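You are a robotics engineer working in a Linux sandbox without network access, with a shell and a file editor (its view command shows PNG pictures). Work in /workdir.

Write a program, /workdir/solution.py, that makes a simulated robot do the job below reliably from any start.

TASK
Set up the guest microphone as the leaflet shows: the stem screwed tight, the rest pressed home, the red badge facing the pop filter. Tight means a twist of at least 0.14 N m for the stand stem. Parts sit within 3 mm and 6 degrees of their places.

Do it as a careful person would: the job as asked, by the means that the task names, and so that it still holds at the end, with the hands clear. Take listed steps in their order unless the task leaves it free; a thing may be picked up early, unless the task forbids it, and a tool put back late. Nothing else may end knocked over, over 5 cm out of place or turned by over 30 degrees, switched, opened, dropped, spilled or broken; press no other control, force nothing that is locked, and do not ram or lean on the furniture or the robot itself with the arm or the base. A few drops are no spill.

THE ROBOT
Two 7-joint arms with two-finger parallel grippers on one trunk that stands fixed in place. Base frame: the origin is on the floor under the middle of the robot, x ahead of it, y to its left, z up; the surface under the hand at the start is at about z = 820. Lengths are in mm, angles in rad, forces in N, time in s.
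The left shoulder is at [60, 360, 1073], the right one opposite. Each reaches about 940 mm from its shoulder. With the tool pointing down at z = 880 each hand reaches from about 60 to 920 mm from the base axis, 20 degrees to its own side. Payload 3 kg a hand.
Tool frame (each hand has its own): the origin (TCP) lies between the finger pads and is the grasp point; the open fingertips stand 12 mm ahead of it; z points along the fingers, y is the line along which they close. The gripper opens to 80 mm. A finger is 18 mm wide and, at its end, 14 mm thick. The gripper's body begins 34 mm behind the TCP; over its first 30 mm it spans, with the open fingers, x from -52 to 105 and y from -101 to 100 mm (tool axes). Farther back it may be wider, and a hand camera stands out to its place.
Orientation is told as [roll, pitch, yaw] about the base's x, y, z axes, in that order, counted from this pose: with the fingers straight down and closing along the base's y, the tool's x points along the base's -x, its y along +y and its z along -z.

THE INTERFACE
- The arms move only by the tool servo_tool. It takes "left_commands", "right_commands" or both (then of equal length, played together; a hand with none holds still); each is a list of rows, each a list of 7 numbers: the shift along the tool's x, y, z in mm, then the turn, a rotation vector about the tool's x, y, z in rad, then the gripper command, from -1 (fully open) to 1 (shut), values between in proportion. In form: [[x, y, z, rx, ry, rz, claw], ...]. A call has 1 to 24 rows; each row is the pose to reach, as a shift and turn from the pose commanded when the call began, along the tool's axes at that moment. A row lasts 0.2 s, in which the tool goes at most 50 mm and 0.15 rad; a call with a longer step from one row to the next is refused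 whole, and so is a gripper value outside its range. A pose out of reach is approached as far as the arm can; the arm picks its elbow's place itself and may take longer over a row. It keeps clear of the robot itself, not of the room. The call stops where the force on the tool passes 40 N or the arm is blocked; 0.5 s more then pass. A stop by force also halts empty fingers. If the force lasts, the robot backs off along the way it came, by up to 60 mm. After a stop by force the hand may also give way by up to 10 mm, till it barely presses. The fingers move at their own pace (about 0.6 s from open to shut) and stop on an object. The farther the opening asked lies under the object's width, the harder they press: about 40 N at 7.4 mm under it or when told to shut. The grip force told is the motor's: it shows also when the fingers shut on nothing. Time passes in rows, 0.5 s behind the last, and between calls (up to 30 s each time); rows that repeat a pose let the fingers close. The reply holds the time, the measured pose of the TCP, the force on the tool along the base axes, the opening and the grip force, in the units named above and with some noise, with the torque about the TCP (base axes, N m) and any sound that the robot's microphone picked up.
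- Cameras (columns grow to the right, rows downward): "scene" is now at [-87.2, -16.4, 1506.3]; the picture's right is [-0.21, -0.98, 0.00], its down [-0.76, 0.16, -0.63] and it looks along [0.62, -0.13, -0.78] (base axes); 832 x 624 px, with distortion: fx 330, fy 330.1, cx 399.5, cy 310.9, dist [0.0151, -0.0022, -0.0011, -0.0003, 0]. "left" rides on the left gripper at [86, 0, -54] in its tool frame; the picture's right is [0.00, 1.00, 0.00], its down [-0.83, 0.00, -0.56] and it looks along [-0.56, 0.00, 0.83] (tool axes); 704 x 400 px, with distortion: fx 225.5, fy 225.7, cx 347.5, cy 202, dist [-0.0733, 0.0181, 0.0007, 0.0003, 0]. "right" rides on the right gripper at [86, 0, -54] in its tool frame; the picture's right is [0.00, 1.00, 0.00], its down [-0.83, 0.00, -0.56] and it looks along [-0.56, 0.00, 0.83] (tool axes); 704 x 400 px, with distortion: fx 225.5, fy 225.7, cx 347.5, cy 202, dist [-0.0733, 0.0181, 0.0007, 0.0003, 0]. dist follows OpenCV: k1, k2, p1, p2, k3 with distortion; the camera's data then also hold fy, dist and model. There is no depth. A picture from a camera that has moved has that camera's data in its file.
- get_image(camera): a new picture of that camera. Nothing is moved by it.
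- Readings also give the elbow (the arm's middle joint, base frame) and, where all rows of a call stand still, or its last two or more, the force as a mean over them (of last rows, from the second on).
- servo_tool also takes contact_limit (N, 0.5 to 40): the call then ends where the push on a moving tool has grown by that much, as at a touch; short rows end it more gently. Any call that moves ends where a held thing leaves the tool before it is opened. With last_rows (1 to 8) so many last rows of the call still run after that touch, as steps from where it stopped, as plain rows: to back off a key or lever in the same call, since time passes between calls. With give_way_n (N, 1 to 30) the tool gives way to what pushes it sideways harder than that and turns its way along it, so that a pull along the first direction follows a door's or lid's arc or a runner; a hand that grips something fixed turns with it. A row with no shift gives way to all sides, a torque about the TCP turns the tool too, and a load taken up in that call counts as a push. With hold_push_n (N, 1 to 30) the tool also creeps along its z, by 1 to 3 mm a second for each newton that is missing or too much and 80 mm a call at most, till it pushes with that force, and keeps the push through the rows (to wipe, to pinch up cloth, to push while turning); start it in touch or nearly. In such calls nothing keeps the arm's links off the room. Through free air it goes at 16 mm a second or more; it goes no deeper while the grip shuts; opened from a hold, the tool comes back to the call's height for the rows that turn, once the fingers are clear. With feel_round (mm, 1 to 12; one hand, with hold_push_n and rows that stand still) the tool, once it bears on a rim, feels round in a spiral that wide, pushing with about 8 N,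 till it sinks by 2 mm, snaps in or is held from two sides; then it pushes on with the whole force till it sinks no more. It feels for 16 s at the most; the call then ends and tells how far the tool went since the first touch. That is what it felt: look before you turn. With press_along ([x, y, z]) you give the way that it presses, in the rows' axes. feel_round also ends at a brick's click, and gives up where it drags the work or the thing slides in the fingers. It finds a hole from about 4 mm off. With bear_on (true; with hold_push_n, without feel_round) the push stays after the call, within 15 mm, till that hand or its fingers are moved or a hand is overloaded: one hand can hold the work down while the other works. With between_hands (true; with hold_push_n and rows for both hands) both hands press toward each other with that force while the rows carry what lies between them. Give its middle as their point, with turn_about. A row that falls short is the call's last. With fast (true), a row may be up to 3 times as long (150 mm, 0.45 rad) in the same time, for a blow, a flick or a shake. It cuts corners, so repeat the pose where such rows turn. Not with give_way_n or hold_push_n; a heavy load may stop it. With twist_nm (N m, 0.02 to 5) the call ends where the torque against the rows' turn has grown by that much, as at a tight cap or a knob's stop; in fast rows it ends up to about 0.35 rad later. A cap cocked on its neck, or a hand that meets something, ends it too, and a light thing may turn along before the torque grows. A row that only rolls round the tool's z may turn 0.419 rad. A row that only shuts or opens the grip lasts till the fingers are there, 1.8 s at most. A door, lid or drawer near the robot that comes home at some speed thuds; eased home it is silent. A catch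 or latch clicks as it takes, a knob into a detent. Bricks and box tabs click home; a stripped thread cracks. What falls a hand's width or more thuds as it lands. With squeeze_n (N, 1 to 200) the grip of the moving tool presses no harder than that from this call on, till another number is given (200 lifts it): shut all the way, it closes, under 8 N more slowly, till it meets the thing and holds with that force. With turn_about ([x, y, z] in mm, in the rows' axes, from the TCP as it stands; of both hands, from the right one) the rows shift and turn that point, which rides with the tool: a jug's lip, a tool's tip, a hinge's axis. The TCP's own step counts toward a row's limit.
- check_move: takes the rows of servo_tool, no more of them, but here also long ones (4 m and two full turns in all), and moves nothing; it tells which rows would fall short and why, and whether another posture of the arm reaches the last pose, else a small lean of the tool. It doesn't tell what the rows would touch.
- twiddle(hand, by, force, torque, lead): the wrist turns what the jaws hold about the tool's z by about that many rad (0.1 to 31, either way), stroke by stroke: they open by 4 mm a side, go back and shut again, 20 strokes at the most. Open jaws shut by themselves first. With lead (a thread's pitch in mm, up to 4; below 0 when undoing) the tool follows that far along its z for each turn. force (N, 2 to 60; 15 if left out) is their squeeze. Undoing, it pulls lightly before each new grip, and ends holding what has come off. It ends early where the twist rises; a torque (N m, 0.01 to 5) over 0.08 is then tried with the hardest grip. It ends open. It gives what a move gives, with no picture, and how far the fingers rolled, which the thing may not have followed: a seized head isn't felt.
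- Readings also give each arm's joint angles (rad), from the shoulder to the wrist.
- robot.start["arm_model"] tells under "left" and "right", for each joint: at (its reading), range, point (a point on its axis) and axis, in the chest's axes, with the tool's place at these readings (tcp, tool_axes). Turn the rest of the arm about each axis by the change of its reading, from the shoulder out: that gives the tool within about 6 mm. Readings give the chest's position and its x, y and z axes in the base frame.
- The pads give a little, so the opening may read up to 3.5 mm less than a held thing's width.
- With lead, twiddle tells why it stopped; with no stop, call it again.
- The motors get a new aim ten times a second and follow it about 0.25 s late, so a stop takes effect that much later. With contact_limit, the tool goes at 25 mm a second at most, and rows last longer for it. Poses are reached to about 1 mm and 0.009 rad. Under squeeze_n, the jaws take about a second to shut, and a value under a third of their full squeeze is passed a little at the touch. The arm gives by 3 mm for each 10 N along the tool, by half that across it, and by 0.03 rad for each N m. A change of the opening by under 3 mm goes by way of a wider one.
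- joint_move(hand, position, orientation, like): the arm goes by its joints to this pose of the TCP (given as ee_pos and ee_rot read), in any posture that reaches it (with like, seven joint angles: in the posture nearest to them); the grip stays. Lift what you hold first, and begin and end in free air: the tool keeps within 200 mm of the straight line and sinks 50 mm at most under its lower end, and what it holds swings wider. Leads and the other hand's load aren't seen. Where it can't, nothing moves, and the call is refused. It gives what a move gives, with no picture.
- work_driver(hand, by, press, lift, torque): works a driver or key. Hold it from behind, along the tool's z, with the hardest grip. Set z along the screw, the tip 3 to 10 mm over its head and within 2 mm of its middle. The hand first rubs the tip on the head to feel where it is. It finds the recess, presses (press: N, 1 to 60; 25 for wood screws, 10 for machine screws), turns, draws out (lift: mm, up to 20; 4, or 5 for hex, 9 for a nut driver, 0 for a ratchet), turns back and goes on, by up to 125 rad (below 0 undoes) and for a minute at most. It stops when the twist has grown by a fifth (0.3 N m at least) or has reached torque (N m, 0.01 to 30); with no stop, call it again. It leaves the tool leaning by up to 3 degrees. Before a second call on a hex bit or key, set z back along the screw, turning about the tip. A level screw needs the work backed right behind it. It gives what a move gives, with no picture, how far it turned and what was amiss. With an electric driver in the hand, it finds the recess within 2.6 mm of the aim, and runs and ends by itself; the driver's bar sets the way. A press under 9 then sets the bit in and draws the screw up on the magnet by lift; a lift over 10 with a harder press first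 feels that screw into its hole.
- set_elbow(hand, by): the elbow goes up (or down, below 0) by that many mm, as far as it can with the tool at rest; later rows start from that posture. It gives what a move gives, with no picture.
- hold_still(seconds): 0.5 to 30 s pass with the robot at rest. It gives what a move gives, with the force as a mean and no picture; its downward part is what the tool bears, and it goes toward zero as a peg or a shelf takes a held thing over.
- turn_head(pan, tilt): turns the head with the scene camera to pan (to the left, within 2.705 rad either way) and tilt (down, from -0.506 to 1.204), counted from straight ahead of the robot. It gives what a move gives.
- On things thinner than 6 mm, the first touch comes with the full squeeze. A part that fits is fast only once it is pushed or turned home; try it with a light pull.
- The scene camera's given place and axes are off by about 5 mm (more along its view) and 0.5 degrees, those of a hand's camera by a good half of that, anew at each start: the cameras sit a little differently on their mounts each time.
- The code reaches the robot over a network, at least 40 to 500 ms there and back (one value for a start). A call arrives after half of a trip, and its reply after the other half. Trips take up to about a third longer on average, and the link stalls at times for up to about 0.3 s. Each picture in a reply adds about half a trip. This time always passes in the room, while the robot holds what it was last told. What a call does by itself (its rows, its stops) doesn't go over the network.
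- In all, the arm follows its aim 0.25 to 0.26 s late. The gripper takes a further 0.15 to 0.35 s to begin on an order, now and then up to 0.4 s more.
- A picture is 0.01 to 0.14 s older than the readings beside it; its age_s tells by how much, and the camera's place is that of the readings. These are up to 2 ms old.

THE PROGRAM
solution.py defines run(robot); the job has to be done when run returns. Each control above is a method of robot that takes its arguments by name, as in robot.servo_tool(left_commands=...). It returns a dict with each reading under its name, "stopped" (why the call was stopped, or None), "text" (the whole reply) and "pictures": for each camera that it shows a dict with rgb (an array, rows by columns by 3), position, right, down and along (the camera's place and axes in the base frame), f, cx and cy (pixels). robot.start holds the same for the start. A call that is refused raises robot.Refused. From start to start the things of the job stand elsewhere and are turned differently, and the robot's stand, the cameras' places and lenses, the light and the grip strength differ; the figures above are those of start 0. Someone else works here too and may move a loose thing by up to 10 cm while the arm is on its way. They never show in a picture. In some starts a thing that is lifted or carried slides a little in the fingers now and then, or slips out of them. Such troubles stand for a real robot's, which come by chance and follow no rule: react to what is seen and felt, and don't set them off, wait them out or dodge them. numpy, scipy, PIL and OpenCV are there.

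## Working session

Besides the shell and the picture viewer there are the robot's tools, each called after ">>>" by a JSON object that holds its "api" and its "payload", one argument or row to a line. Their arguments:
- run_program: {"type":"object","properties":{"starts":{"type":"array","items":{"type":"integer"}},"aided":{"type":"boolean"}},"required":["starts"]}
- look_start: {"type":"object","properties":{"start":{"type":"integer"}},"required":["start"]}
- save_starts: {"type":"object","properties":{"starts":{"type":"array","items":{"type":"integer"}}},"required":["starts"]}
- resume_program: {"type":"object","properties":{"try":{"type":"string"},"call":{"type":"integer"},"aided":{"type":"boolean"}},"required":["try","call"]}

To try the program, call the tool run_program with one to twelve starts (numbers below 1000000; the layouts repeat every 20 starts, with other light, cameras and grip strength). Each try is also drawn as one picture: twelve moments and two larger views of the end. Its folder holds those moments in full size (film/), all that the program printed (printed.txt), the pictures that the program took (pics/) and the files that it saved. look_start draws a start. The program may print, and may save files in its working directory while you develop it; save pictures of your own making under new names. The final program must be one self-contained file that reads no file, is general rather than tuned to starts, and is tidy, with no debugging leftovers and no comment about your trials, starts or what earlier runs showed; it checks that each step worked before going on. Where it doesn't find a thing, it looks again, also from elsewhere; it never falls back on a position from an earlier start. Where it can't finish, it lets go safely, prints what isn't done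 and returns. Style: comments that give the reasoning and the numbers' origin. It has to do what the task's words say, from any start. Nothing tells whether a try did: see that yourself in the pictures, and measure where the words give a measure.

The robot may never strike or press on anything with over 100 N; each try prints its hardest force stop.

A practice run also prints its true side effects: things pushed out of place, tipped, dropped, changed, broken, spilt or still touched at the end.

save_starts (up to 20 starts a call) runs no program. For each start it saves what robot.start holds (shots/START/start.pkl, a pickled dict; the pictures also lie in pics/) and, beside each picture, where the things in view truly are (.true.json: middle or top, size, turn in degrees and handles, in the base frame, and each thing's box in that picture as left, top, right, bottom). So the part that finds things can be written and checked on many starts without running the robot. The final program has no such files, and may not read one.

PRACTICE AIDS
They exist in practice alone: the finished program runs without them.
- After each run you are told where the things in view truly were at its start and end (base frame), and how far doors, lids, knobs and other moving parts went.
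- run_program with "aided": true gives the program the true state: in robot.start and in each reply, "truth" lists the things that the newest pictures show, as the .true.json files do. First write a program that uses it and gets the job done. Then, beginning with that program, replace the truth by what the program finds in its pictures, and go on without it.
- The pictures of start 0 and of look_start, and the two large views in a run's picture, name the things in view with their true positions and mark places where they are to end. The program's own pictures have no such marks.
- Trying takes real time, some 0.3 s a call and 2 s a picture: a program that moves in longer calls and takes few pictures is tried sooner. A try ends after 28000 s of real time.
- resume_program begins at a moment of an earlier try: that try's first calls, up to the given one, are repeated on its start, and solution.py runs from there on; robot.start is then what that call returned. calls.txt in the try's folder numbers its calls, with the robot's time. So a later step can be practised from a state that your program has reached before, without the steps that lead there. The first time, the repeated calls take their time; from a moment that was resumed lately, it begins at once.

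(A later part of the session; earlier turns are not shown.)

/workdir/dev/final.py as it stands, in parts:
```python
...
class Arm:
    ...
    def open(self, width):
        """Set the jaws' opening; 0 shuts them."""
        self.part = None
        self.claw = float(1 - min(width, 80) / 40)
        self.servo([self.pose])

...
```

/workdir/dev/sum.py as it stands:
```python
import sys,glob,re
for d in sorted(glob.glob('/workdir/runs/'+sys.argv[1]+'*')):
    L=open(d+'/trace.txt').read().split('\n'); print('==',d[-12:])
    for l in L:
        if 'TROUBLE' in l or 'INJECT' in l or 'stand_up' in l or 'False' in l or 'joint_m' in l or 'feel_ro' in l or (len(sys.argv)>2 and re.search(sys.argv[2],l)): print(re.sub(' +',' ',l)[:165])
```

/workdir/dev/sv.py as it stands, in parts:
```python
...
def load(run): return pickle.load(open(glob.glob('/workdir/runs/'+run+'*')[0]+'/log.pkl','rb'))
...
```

>>> {"api": "run_program", "payload": {
  "starts": [100,101,103,104],
  "aided": true
}}

```text
start 100: the program ran to its end; ended at 582 s after 219 calls; force stops 0; side effects: none; picture: runs/026_start100/film.png
truly, at the start (base frame, mm): guest microphone middle [403.0, -289.0, 884.0], turned -73.0 degrees; stand stem middle [358.0, -223.0, 855.0], turned -69.0 degrees; shock mount middle [526.0, -36.0, 845.0], turned -77.0 degrees; foam hood middle [414.0, -388.0, 851.0], turned 108.0 degrees; pop filter middle [462.0, 80.0, 827.0], turned -90.0 degrees; microphone foot middle [470.0, -165.0, 845.0], turned -90.0 degrees; water jug middle [630.0, 230.0, 925.0], turned -90.0 degrees; leaflet middle [698.0, -130.0, 953.0], turned -91.0 degrees; spray bottle trigger middle [222.0, -645.0, 1045.0], turned to -0.0 degrees (shut 0.0, open 20.0);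 teaspoon middle [420.0, 220.0, 827.0], turned -5.0 degrees; mug middle [315.0, -660.0, 867.0], turned 110.0 degrees; mug middle [430.0, 320.0, 867.0], turned 180.0 degrees; spray bottle middle [185.0, -645.0, 955.0], turned -180.0 degrees; script sheet middle [455.0, -720.0, 820.0], its own corners [[369.0, -815.0, 820.0], [516.0, -833.0, 821.0], [541.0, -625.0, 820.0], [394.0, -607.0, 820.0]], 100% lying open; cards drawer middle [463.0, -136.0, 691.0], slid to 0.0 (shut 0.0, open 300.0)
truly, at the end (base frame, mm): guest microphone middle [403.0, -290.0, 884.0], turned -73.0 degrees; stand stem middle [324.0, -186.0, 832.0], turned -45.0 degrees; shock mount middle [526.0, -36.0, 845.0], turned -77.0 degrees; foam hood middle [414.0, -388.0, 851.0], turned 108.0 degrees; pop filter middle [462.0, 80.0, 827.0], turned -90.0 degrees; mug middle [430.0, 320.0, 867.0], turned 180.0 degrees; spray bottle trigger middle [222.0, -645.0, 1045.0], turned to -0.0 degrees (shut 0.0, open 20.0); teaspoon middle [420.0, 220.0, 827.0], turned -5.0 degrees; kettle switch middle [563.0, 513.0, 858.0], turned to 0.0 degrees (shut 0.0, open 14.0); water jug middle [630.0, 230.0, 925.0], turned -90.0 degrees; microphone foot middle [470.0, -165.0, 845.0], turned -90.0 degrees; kettle middle [660.0, 537.0, 934.0], turned -90.0 degrees; spray bottle middle [185.0, -645.0, 955.0], turned -180.0 degrees; mug middle [315.0, -660.0, 867.0], turned 110.0 degrees; kettle base plug middle [808.0, 380.0, 980.0], turned -90.0 degrees
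truly, parts that move: spray bottle trigger turns from 0 (shut) to 20 (open) degrees: -0 at the start, -0 to -0 on the way, -0 at the end; cards drawer slides from 0 (shut) to 300 (open) mm: 0 at the start, 0 to 0 on the way, 0 at the end; kettle lid turns from 0 (shut) to 82 (open) degrees: -0 at the start, -0 to -0 on the way, -0 at the end; kettle switch turns from 0 (shut) to 14 (open) degrees: 0 at the start, 0 to 0 on the way, 0 at the end; on air switch turns from 0 (shut) to 24 (open) degrees: -0 at the start, -0 to -0 on the way, -0 at the end; cleaning drawer slides from 0 (shut) to 300 (open) mm: 0 at the start, 0 to 0 on the way, 0 at the end
Trying again: the stem is not firmly in the fingers.
Trying again: the stem was not found.
Trying again: the stem was not found.
Trying again: the stem was not found.
Trying again: the stem was not found.
Trying again: the stem was not found.
Trying again: the stem was not found.
Trying again: the stem was not found.
Trying again: the stem was not found.
Trying again: the stem was not found.
Trying again: the stem was not found.
Trying again: the stem was not found.
Not fitted: stem, shock mount, microphone, foam hood, pop filter.

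start 101: the program ran to its end; ended at 731 s after 368 calls; force stops 0; side effects: none; picture: runs/026_start101/film.png
truly, at the start (base frame, mm): guest microphone middle [392.0, -263.0, 884.0], turned -100.0 degrees; stand stem middle [359.0, 56.0, 855.0], turned 56.0 degrees; shock mount middle [535.0, -218.0, 845.0], turned -82.0 degrees; foam hood middle [497.0, -305.0, 851.0], turned -86.0 degrees; pop filter middle [476.0, 184.0, 827.0], turned -89.0 degrees; microphone foot middle [470.0, -65.0, 845.0], turned -90.0 degrees; leaflet middle [699.0, -65.0, 953.0], turned -90.0 degrees; succulent middle [710.0, -130.0, 1374.0], turned -90.0 degrees; teaspoon middle [420.0, 320.0, 827.0], turned -5.0 degrees; tumbler middle [700.0, 100.0, 1368.0], turned -90.0 degrees; spray bottle trigger middle [222.0, -545.0, 1045.0], turned to -0.0 degrees (shut 0.0, open 20.0); script sheet middle [455.0, -620.0, 820.0], its own corners [[369.0, -715.0, 820.0], [516.0, -733.0, 821.0], [541.0, -525.0, 820.0], [394.0, -507.0, 820.0]], 100% lying open; tumbler middle [700.0, 200.0, 1368.0], turned -90.0 degrees; mug middle [315.0, -560.0, 867.0], turned 110.0 degrees; water jug middle [630.0, 330.0, 925.0], turned -90.0 degrees; cards drawer middle [463.0, -36.0, 691.0], slid to 0.0 (shut 0.0, open 300.0)
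truly, at the end (base frame, mm): guest microphone middle [468.0, -64.0, 988.0], turned -91.0 degrees; stand stem middle [468.0, -65.0, 882.0], turned 95.0 degrees; shock mount middle [468.0, -65.0, 929.0], turned -54.0 degrees; foam hood middle [468.0, -64.0, 1034.0], turned -77.0 degrees; pop filter middle [412.0, -64.0, 954.0], turned -92.0 degrees; spray bottle trigger middle [222.0, -545.0, 1045.0], turned to -0.0 degrees (shut 0.0, open 20.0); mug middle [430.0, 420.0, 867.0], turned 180.0 degrees; teaspoon middle [420.0, 320.0, 827.0], turned -5.0 degrees; spray bottle middle [185.0, -545.0, 955.0], turned -180.0 degrees; water jug middle [630.0, 330.0, 925.0], turned -90.0 degrees; mug middle [315.0, -560.0, 867.0], turned 110.0 degrees; script sheet middle [455.0, -620.0, 820.0], its own corners [[369.0, -715.0, 820.0], [516.0, -733.0, 821.0], [541.0, -525.0, 820.0], [394.0, -507.0, 820.0]], 100% lying open; kettle switch middle [563.0, 613.0, 858.0], turned to 0.0 degrees (shut 0.0, open 14.0); mug middle [730.0, 370.0, 1369.0], turned 140.0 degrees; mug middle [685.0, 555.0, 1369.0], turned -110.0 degrees; tumbler middle [700.0, 200.0, 1368.0], turned -90.0 degrees
truly, parts that move: spray bottle trigger turns from 0 (shut) to 20 (open) degrees: -0 at the start, -0 to -0 on the way, -0 at the end; cards drawer slides from 0 (shut) to 300 (open) mm: 0 at the start, 0 to 0 on the way, 0 at the end; kettle switch turns from 0 (shut) to 14 (open) degrees: 0 at the start, 0 to 0 on the way, 0 at the end; kettle lid turns from 0 (shut) to 82 (open) degrees: -0 at the start, -0 to -0 on the way, -0 at the end; on air switch turns from 0 (shut) to 24 (open) degrees: -0 at the start, -0 to -0 on the way, -0 at the end; cleaning drawer slides from 0 (shut) to 300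 (open) mm: 0 at the start, 0 to 0 on the way, 0 at the end; stationery drawer slides from 0 (shut) to 300 (open) mm: 0 at the start, 0 to 0 on the way, 0 at the end
Trying again: the stem is not firmly in the fingers.
Trying again: the shock mount is not firmly in the fingers.
Trying again: the microphone is not firmly in the fingers.
The microphone is set up.

start 103: the program ran to its end; ended at 570 s after 221 calls; force stops 0; side effects: none; picture: runs/026_start103/film.png
truly, at the start (base frame, mm): guest microphone middle [410.0, -200.0, 884.0], turned 90.0 degrees; stand stem middle [455.0, 51.0, 855.0], turned -125.0 degrees; shock mount middle [555.0, 67.0, 845.0], turned -85.0 degrees; foam hood middle [540.0, -240.0, 851.0], turned 121.0 degrees; pop filter middle [459.0, 175.0, 827.0], turned -86.0 degrees; microphone foot middle [470.0, -65.0, 845.0], turned -90.0 degrees; water jug middle [630.0, 330.0, 925.0], turned -90.0 degrees; leaflet middle [702.0, -42.0, 953.0], turned -90.0 degrees; succulent middle [710.0, -130.0, 1374.0], turned -90.0 degrees; teaspoon middle [420.0, 320.0, 827.0], turned -5.0 degrees; tumbler middle [700.0, 100.0, 1368.0], turned -90.0 degrees; tumbler middle [700.0, 200.0, 1368.0], turned -90.0 degrees; mug middle [430.0, 420.0, 867.0], turned 180.0 degrees; spray bottle trigger middle [222.0, -545.0, 1045.0], turned to -0.0 degrees (shut 0.0, open 20.0); cards drawer middle [463.0, -36.0, 691.0], slid to 0.0 (shut 0.0, open 300.0)
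truly, at the end (base frame, mm): guest microphone middle [410.0, -200.0, 884.0], turned 90.0 degrees; stand stem middle [486.0, -11.0, 848.0], turned -24.0 degrees; shock mount middle [555.0, 67.0, 845.0], turned -85.0 degrees; foam hood middle [540.0, -240.0, 851.0], turned 121.0 degrees; pop filter middle [459.0, 175.0, 827.0], turned -86.0 degrees; spray bottle trigger middle [222.0, -545.0, 1045.0], turned to -0.0 degrees (shut 0.0, open 20.0); mug middle [430.0, 420.0, 867.0], turned 180.0 degrees; teaspoon middle [420.0, 320.0, 827.0], turned -5.0 degrees; spray bottle middle [185.0, -545.0, 955.0], turned 180.0 degrees; mug middle [315.0, -560.0, 867.0], turned 110.0 degrees; water jug middle [630.0, 330.0, 925.0], turned -90.0 degrees; script sheet middle [455.0, -620.0, 820.0], its own corners [[369.0, -715.0, 820.0], [515.0, -733.0, 821.0], [541.0, -525.0, 820.0], [394.0, -507.0, 820.0]], 100% lying open; kettle switch middle [564.0, 612.0, 858.0], turned to 0.0 degrees (shut 0.0, open 14.0); mug middle [730.0, 370.0, 1369.0], turned 140.0 degrees; tumbler middle [700.0, 200.0, 1368.0], turned -90.0 degrees; mug middle [685.0, 555.0, 1369.0], turned -110.0 degrees
truly, parts that move: spray bottle trigger turns from 0 (shut) to 20 (open) degrees: -0 at the start, -0 to -0 on the way, -0 at the end; cards drawer slides from 0 (shut) to 300 (open) mm: 0 at the start, 0 to 0 on the way, 0 at the end; kettle switch turns from 0 (shut) to 14 (open) degrees: 0 at the start, 0 to 0 on the way, 0 at the end; kettle lid turns from 0 (shut) to 82 (open) degrees: -0 at the start, -0 to -0 on the way, -0 at the end; on air switch turns from 0 (shut) to 24 (open) degrees: -0 at the start, -0 to -0 on the way, -0 at the end; cleaning drawer slides from 0 (shut) to 300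 (open) mm: 0 at the start, 0 to 0 on the way, 0 at the end
Trying again: the stem is not firmly in the fingers.
Trying again: the stem was not found.
Trying again: the stem was not found.
Trying again: the stem was not found.
Trying again: the stem was not found.
Trying again: the stem was not found.
Trying again: the stem was not found.
Trying again: the stem was not found.
Trying again: the stem was not found.
Trying again: the stem was not found.
Trying again: the stem was not found.
Trying again: the stem was not found.
Not fitted: stem, shock mount, microphone, foam hood, pop filter.

start 104: the program ran to its end; ended at 647 s after 321 calls; force stops 0; side effects: none; picture: runs/026_start104/film.png
truly, at the start (base frame, mm): guest microphone middle [669.0, -214.0, 884.0], turned 99.0 degrees; stand stem middle [552.0, 78.0, 855.0], turned -49.0 degrees; shock mount middle [636.0, 71.0, 845.0], turned 98.0 degrees; foam hood middle [546.0, -193.0, 851.0], turned -27.0 degrees; pop filter middle [598.0, 183.0, 827.0], turned -89.0 degrees; microphone foot middle [620.0, -65.0, 845.0], turned -90.0 degrees; leaflet middle [847.0, -68.0, 953.0], turned -89.0 degrees; teaspoon middle [570.0, 320.0, 827.0], turned -5.0 degrees; mug middle [580.0, 420.0, 867.0], turned 180.0 degrees; water jug middle [780.0, 330.0, 925.0], turned -90.0 degrees; tumbler middle [850.0, 200.0, 1368.0], turned -90.0 degrees; succulent middle [860.0, -130.0, 1374.0], turned -90.0 degrees; tumbler middle [850.0, 100.0, 1368.0], turned -90.0 degrees; spray bottle trigger middle [372.0, -545.0, 1045.0], turned to -0.0 degrees (shut 0.0, open 20.0); mug middle [465.0, -560.0, 867.0], turned 110.0 degrees; mug middle [880.0, 370.0, 1369.0], turned 140.0 degrees
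truly, at the end (base frame, mm): guest microphone middle [620.0, -65.0, 988.0], turned -90.0 degrees; stand stem middle [620.0, -65.0, 882.0], turned 2.0 degrees; shock mount middle [620.0, -65.0, 929.0], turned -163.0 degrees; foam hood middle [620.0, -65.0, 1034.0], turned -42.0 degrees; pop filter middle [564.0, -65.0, 954.0], turned -90.0 degrees; spray bottle trigger middle [372.0, -545.0, 1045.0], turned to -0.0 degrees (shut 0.0, open 20.0); spray bottle middle [335.0, -545.0, 955.0], turned 180.0 degrees; mug middle [465.0, -560.0, 867.0], turned 110.0 degrees; mug middle [580.0, 420.0, 867.0], turned 180.0 degrees; teaspoon middle [570.0, 320.0, 827.0], turned -5.0 degrees; tumbler middle [330.0, -635.0, 866.0], turned -90.0 degrees; coaster middle [455.0, -675.0, 823.0], turned -73.0 degrees
truly, parts that move: spray bottle trigger turns from 0 (shut) to 20 (open) degrees: -0 at the start, -0 to -0 on the way, -0 at the end; cards drawer slides from 0 (shut) to 300 (open) mm: 0 at the start, 0 to 0 on the way, 0 at the end; on air switch turns from 0 (shut) to 24 (open) degrees: -0 at the start, -0 to -0 on the way, -0 at the end; cleaning drawer slides from 0 (shut) to 300 (open) mm: 0 at the start, 0 to 0 on the way, 0 at the end; stationery drawer slides from 0 (shut) to 300 (open) mm: 0 at the start, 0 to 0 on the way, 0 at the end
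Trying again: the stem is not firmly in the fingers.
Trying again: the shock mount is not firmly in the fingers.
Trying again: the shock mount had fallen over.
The microphone is set up.
```

```bash
cd /workdir && python3 dev/sum.py 026 "  stem at|  shock mount at" | awk '!/was not found/ || c++%5==0' | cut -c1-150 | grep -v "NONE" | head -70; cat dev/sv.py dev/u2.py dev/logv.py
```

```text
== 026_start100
 stem at [ 357.5 -223.2 855.4] tilt 0.0 spin -0.0 T[358 -223 855] y-69 t0
 shock mount at [526.7 -36.7 845. ] tilt 0.0 spin 0.0 T[526 -36 845] y-77 t0
 57.1 INJECT stem T[388 -208 937] y1 t1
 60.3 TROUBLE the stem is not firmly in the fingers | stem T[324 -186 832] y-45 t91
 88.4 TROUBLE the stem was not found | stem T[324 -186 832] y-45 t91
 321.7 TROUBLE the stem was not found | stem T[324 -186 832] y-45 t91
 559.6 TROUBLE the stem was not found | stem T[324 -186 832] y-45 t91
== 026_start101
 stem at [358.5 57.4 855.5] tilt 0.0 spin 0.0 T[359 56 855] y56 t0
 shock mount at [ 534.4 -217.7 845. ] tilt 0.0 spin -0.0 T[535 -218 845] y-82 t0
 57.7 INJECT stem T[371 45 883] y60 t0
 61.2 TROUBLE the stem is not firmly in the fingers | stem T[371 45 856] y60 t1
 stem at [358.1 58.4 854.6] tilt 0.8 spin 0.1 T[359 58 855] y56 t0
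 shock mount at [ 533.5 -217.9 845. ] tilt 0.0 spin 0.0 T[535 -218 845] y-82 t0
 347.4 INJECT shock mount T[511 -162 955] y-88 t0
 351.6 TROUBLE the shock mount is not firmly in the fingers | shock mount T[511 -162 845] y-88 t0
 shock mount at [ 510.6 -161.9 844.9] tilt 0.0 spin -0.0 T[511 -162 845] y-88 t0
 447.7 TROUBLE the microphone is not firmly in the fingers | microphone T[391 -267 884] y-101 t0
 631.3 #310 servo_t l hold_pu=10 feel_ro=4 [406.3, -62.9, 901.1] y-59 w 12.7 | the left tool went since the first touch: [4.2, 0.4, -16.7] stopped in 
 651.2 inspect pop filter #320 L71 False off [-0. -0. 1.1] tilt 0.0 spin 173.7 T[412 -64 955] y-97 t0 foot T[468 -65 845] y-91 t0
 707.6 #357 servo_t l hold_pu=10 feel_ro=4 [403.6, -63.7, 897.7] y-71 w 12.4 | the left tool went since the first touch: [-2.1, -0.5, -19.8] heard: sn
== 026_start103
 stem at [455. 51.5 855.5] tilt 0.0 spin -0.0 T[455 51 855] y-125 t0
 shock mount at [555.3 66.6 845. ] tilt 0.0 spin -0.0 T[555 67 845] y-85 t0
 54.1 INJECT stem T[467 -51 906] y-46 t0
 57.2 TROUBLE the stem is not firmly in the fingers | stem T[486 -11 848] y-24 t95
 272.3 TROUBLE the stem was not found | stem T[486 -11 848] y-24 t95
 503.3 TROUBLE the stem was not found | stem T[486 -11 848] y-24 t95
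== 026_start104
 stem at [551.4 77.8 855.5] tilt 0.0 spin -0.0 T[552 78 855] y-49 t0
 shock mount at [635.6 71.2 845. ] tilt 0.0 spin 0.0 T[636 71 845] y98 t0
 48.9 INJECT stem T[555 71 882] y-46 t0
 52.0 TROUBLE the stem is not firmly in the fingers | stem T[555 71 856] y-47 t0
 stem at [551.7 78. 855.6] tilt 0.0 spin 0.0 T[552 78 855] y-49 t0
 shock mount at [635.8 71.7 845.1] tilt 0.0 spin -0.0 T[636 71 845] y98 t0
 322.4 INJECT shock mount T[625 -27 957] y77 t0
 325.8 TROUBLE the shock mount is not firmly in the fingers | shock mount T[662 132 849] y133 t88
 shock mount at [662. 132.6 847.5] tilt 87.1 spin -124.9 T[662 132 849] y133 t88
 407.9 stand_up shock mount #172 L33 T[531 55 845] y-159 t0
 407.9 TROUBLE the shock mount had fallen over | shock mount T[531 55 845] y-159 t0
 shock mount at [530.7 55. 845. ] tilt 1.3 spin 17.2 T[531 55 845] y-159 t0
exec(open('/workdir/dev/vt.py').read()); exec(open('/workdir/src/d_bench.py').read())
def load(run): return pickle.load(open(glob.glob('/workdir/runs/'+run+'*')[0]+'/log.pkl','rb'))
def setup(L,idx,at=None):
    """bench and views as they were at log entry `at` (default: first of idx)"""
    e=L[idx[0] if at is None else at]; b=Bench(); arms={'left':FA(),'right':FA()}
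    for i in idx: arms[L[i]['cam']].camera=Pose(*L[i]['camera'])
    for p,q in zip(b.parts,e['parts']): p.pose=q and Pose(*q)
    b.home=b.parts[1:1+e['home']]
    return b,[mk2(L,i,arms) for i in idx],arms
def mk2(L,i,arms):
    e=L[i]; v=mk(e,arms)
    if e.get('helped'):
        h=FA(); h.pose=Pose(*e['helped'][:2]); h.width=e['helped'][2]; v=View(v.lens,v.arm,h)
    return v
def truth(L,i):
    return {p:L[i]['truth'].get(n) for p,n in NAMES.items()}
def show(b,views,T):
    for p in b.parts:
        t=T[p.name]; print('  %-12s'%p.name,'NONE' if not p.pose else '%s tilt %.1f sup %.2f'%(p.centre-t['centre'],math.degrees(p.pose.tilt),support(p,views,b.known)),'T',t['centre'],t['tilt'])
exec(open('/workdir/dev/sv.py').read())
# every logged survey: found from the state the program was in
for d in sorted(sum([glob.glob('/workdir/runs/'+a+'*') for a in sys.argv[1:]],[])):
    L=load(d.split('/')[-1]); idx=[i for i,e in enumerate(L) if e['tag']=='survey' and e['cam']!='scene']; seen=set()
    k=0
    while k+6<=len(idx):
        if [L[i]['cam'] for i in idx[k:k+6]]!=['left']*3+['right']*3: k+=1; continue
        g=idx[k:k+6]; first=k==0; k+=6; T=truth(L,g[-1]); key=str([t and np.round(np.array(t['centre'])/4) for t in T.values()])
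        if key in seen: continue
        seen.add(key); b,V,A=setup(L,g); t0=time.time()
        if not first:
            for n,a in A.items(): a.camera=Pose(*[e for e in L[6:] if e['cam']==n][0]['camera'])
            b.calibrated=True
        try: b.find_foot(V); b.find_parts(V)
        except Trouble as t: print(d[-8:],g[0],t); continue
        out=[]
        for p in b.parts:
            if p in b.home: continue
            t=T[p.name]
            out.append(p.name[:5]+(' NONE(t%d,z%d)'%(t['tilt'],t['centre'][2]) if not p.pose else ' %.1f/%.2f%s'%(np.linalg.norm(p.centre-t['centre']),support(p,V,b.known),'' if abs(math.degrees(p.pose.tilt)-t['tilt'])<2 else '(t%.0f≠%d)'%(math.degrees(p.pose.tilt),t['tilt']))))
        print(d[-12:].replace('_start',' '),g[0],'%.0fs'%(time.time()-t0),' '.join(out),flush=True)
import sys,glob,pickle,cv2,numpy as np
# usage: logv.py run_start cols scale l t r b  idx...|tagpattern
d=glob.glob(f'/workdir/runs/{sys.argv[1]}*')[0]; LOG=pickle.load(open(d+'/log.pkl','rb'))
cols,sc=int(sys.argv[2]),float(sys.argv[3]); l,t,r,b=map(int,sys.argv[4:8]); ims=[]
sel=[]
for a in sys.argv[8:]: sel+=[int(a)] if a.lstrip('-').isdigit() else [i for i,e in enumerate(LOG) if a in e['tag']]
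for i in sel:
    e=LOG[i]; im=cv2.imdecode(e['pic']['png'],1)[:,:,::-1]
    if e['cam']!='scene': im=im[::-1,::-1]
    im=cv2.resize(im[t:b,l:r],None,fx=sc,fy=sc,interpolation=cv2.INTER_CUBIC); cv2.putText(im,f"{i} {e['tag']}",(4,14),0,0.5,(0,255,255)); ims.append(im)
h,w=max(i.shape[0] for i in ims),max(i.shape[1] for i in ims); W=np.zeros((h*((len(ims)+cols-1)//cols),w*cols,3),np.uint8)
for i,im in enumerate(ims): W[(i//cols)*h:(i//cols)*h+im.shape[0],(i%cols)*w:(i%cols)*w+im.shape[1]]=im
cv2.imwrite('/workdir/view/a.png',W)
```

```bash
cd /workdir && cat dev/vt.py | head -50; python3 - <<'EOF'
import pickle,glob
for r in ('026_start100','026_start103'):
    L=pickle.load(open('runs/'+r+'/log.pkl','rb')); print([(i,e['tag'][:6],e['cam'][0]) for i,e in enumerate(L)][:16])
EOF
python3 dev/logv.py 026_start100 2 1 0 0 704 400 8 9 10 11 12 13; cp view/a.png view/b.png; python3 dev/logv.py 026_start103 2 1 0 0 704 400 8 9 10 11 12 13
```

```text
import sys,glob,pickle,time,os
exec(open('/workdir/src/a_geometry.py').read()+open('/workdir/src/b_vision.py').read())
np.set_printoptions(precision=1,suppress=True,linewidth=220)
NAMES={'foot':'microphone foot','stem':'stand stem','shock mount':'shock mount','microphone':'guest microphone','foam hood':'foam hood','pop filter':'pop filter'}
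class FA:
    def __init__(s):
        t=0.5973; s.camera=Pose([85.8,0,-54.5],np.array([[0,1,0],[-math.cos(t),0,-math.sin(t)],[-math.sin(t),0,math.cos(t)]]).T)
def mk(e,arms):
    pic=dict(e['pic']); pic['rgb']=cv2.imdecode(pic['png'],1)
    if e['cam']=='scene': return View(pic)
    a=arms[e['cam']]; a.pose=Pose(e['p'],e['R']); a.width=e['width']; return View(pic,a)
def draw(v,parts,others=(),sc=2,crop=None):
    im=cv2.resize(v.lens['rgb'],None,fx=sc,fy=sc,interpolation=cv2.INTER_CUBIC)[:,:,::-1].copy()
    im=np.clip(im*(95/im.mean()),0,255).astype(np.uint8)
    for c in cv2.findContours(cv2.resize(v.open,None,fx=sc,fy=sc,interpolation=0),cv2.RETR_LIST,cv2.CHAIN_APPROX_NONE)[0]: cv2.drawContours(im,[c],0,(255,0,0),1)
    for p in parts:
        if p.pose is None: continue
        P,N,_=v.outline(p,others)
        if not len(P): continue
        o,w=v.edges(P,N,3)
        for q,oo,ww in zip(v.project(P),o,w): cv2.circle(im,tuple(np.rint((q+.5)*sc-.5).astype(int)),1,(0,255,0) if ww>0.1 and abs(oo)<1.2 else (0,0,255),-1)
    if v.arm: im=im[::-1,::-1]
    return im if crop is None else im[int(crop[1]*sc):int(crop[3]*sc),int(crop[0]*sc):int(crop[2]*sc)]
def sheet(ims,cols):
    h,w=max(i.shape[0] for i in ims),max(i.shape[1] for i in ims); W=np.zeros((h*((len(ims)+cols-1)//cols),w*cols,3),np.uint8)
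    for i,im in enumerate(ims): W[(i//cols)*h:(i//cols)*h+im.shape[0],(i%cols)*w:(i%cols)*w+im.shape[1]]=im
    cv2.imwrite('/workdir/view/a.png',W)
def logs(pat='02[01]_*'):
    for d in sorted(glob.glob('/workdir/runs/'+pat)):
        yield d.split('/')[-1],pickle.load(open(d+'/log.pkl','rb'))
def tc(e,p): return np.array(e['truth'][NAMES[p.name]]['centre'])
[(0, 'survey', 'l'), (1, 'survey', 'l'), (2, 'survey', 'l'), (3, 'survey', 'r'), (4, 'survey', 'r'), (5, 'survey', 'r'), (6, 'pick', 'r'), (7, 'pick', 'r'), (8, 'survey', 'l'), (9, 'survey', 'l'), (10, 'survey', 'l'), (11, 'survey', 'r'), (12, 'survey', 'r'), (13, 'survey', 'r'), (14, 'survey', 'l'), (15, 'survey', 'l')]
[(0, 'survey', 'l'), (1, 'survey', 'l'), (2, 'survey', 'l'), (3, 'survey', 'r'), (4, 'survey', 'r'), (5, 'survey', 'r'), (6, 'pick', 'r'), (7, 'pick', 'r'), (8, 'survey', 'l'), (9, 'survey', 'l'), (10, 'survey', 'l'), (11, 'survey', 'r'), (12, 'survey', 'r'), (13, 'survey', 'r'), (14, 'survey', 'l'), (15, 'survey', 'l')]
```

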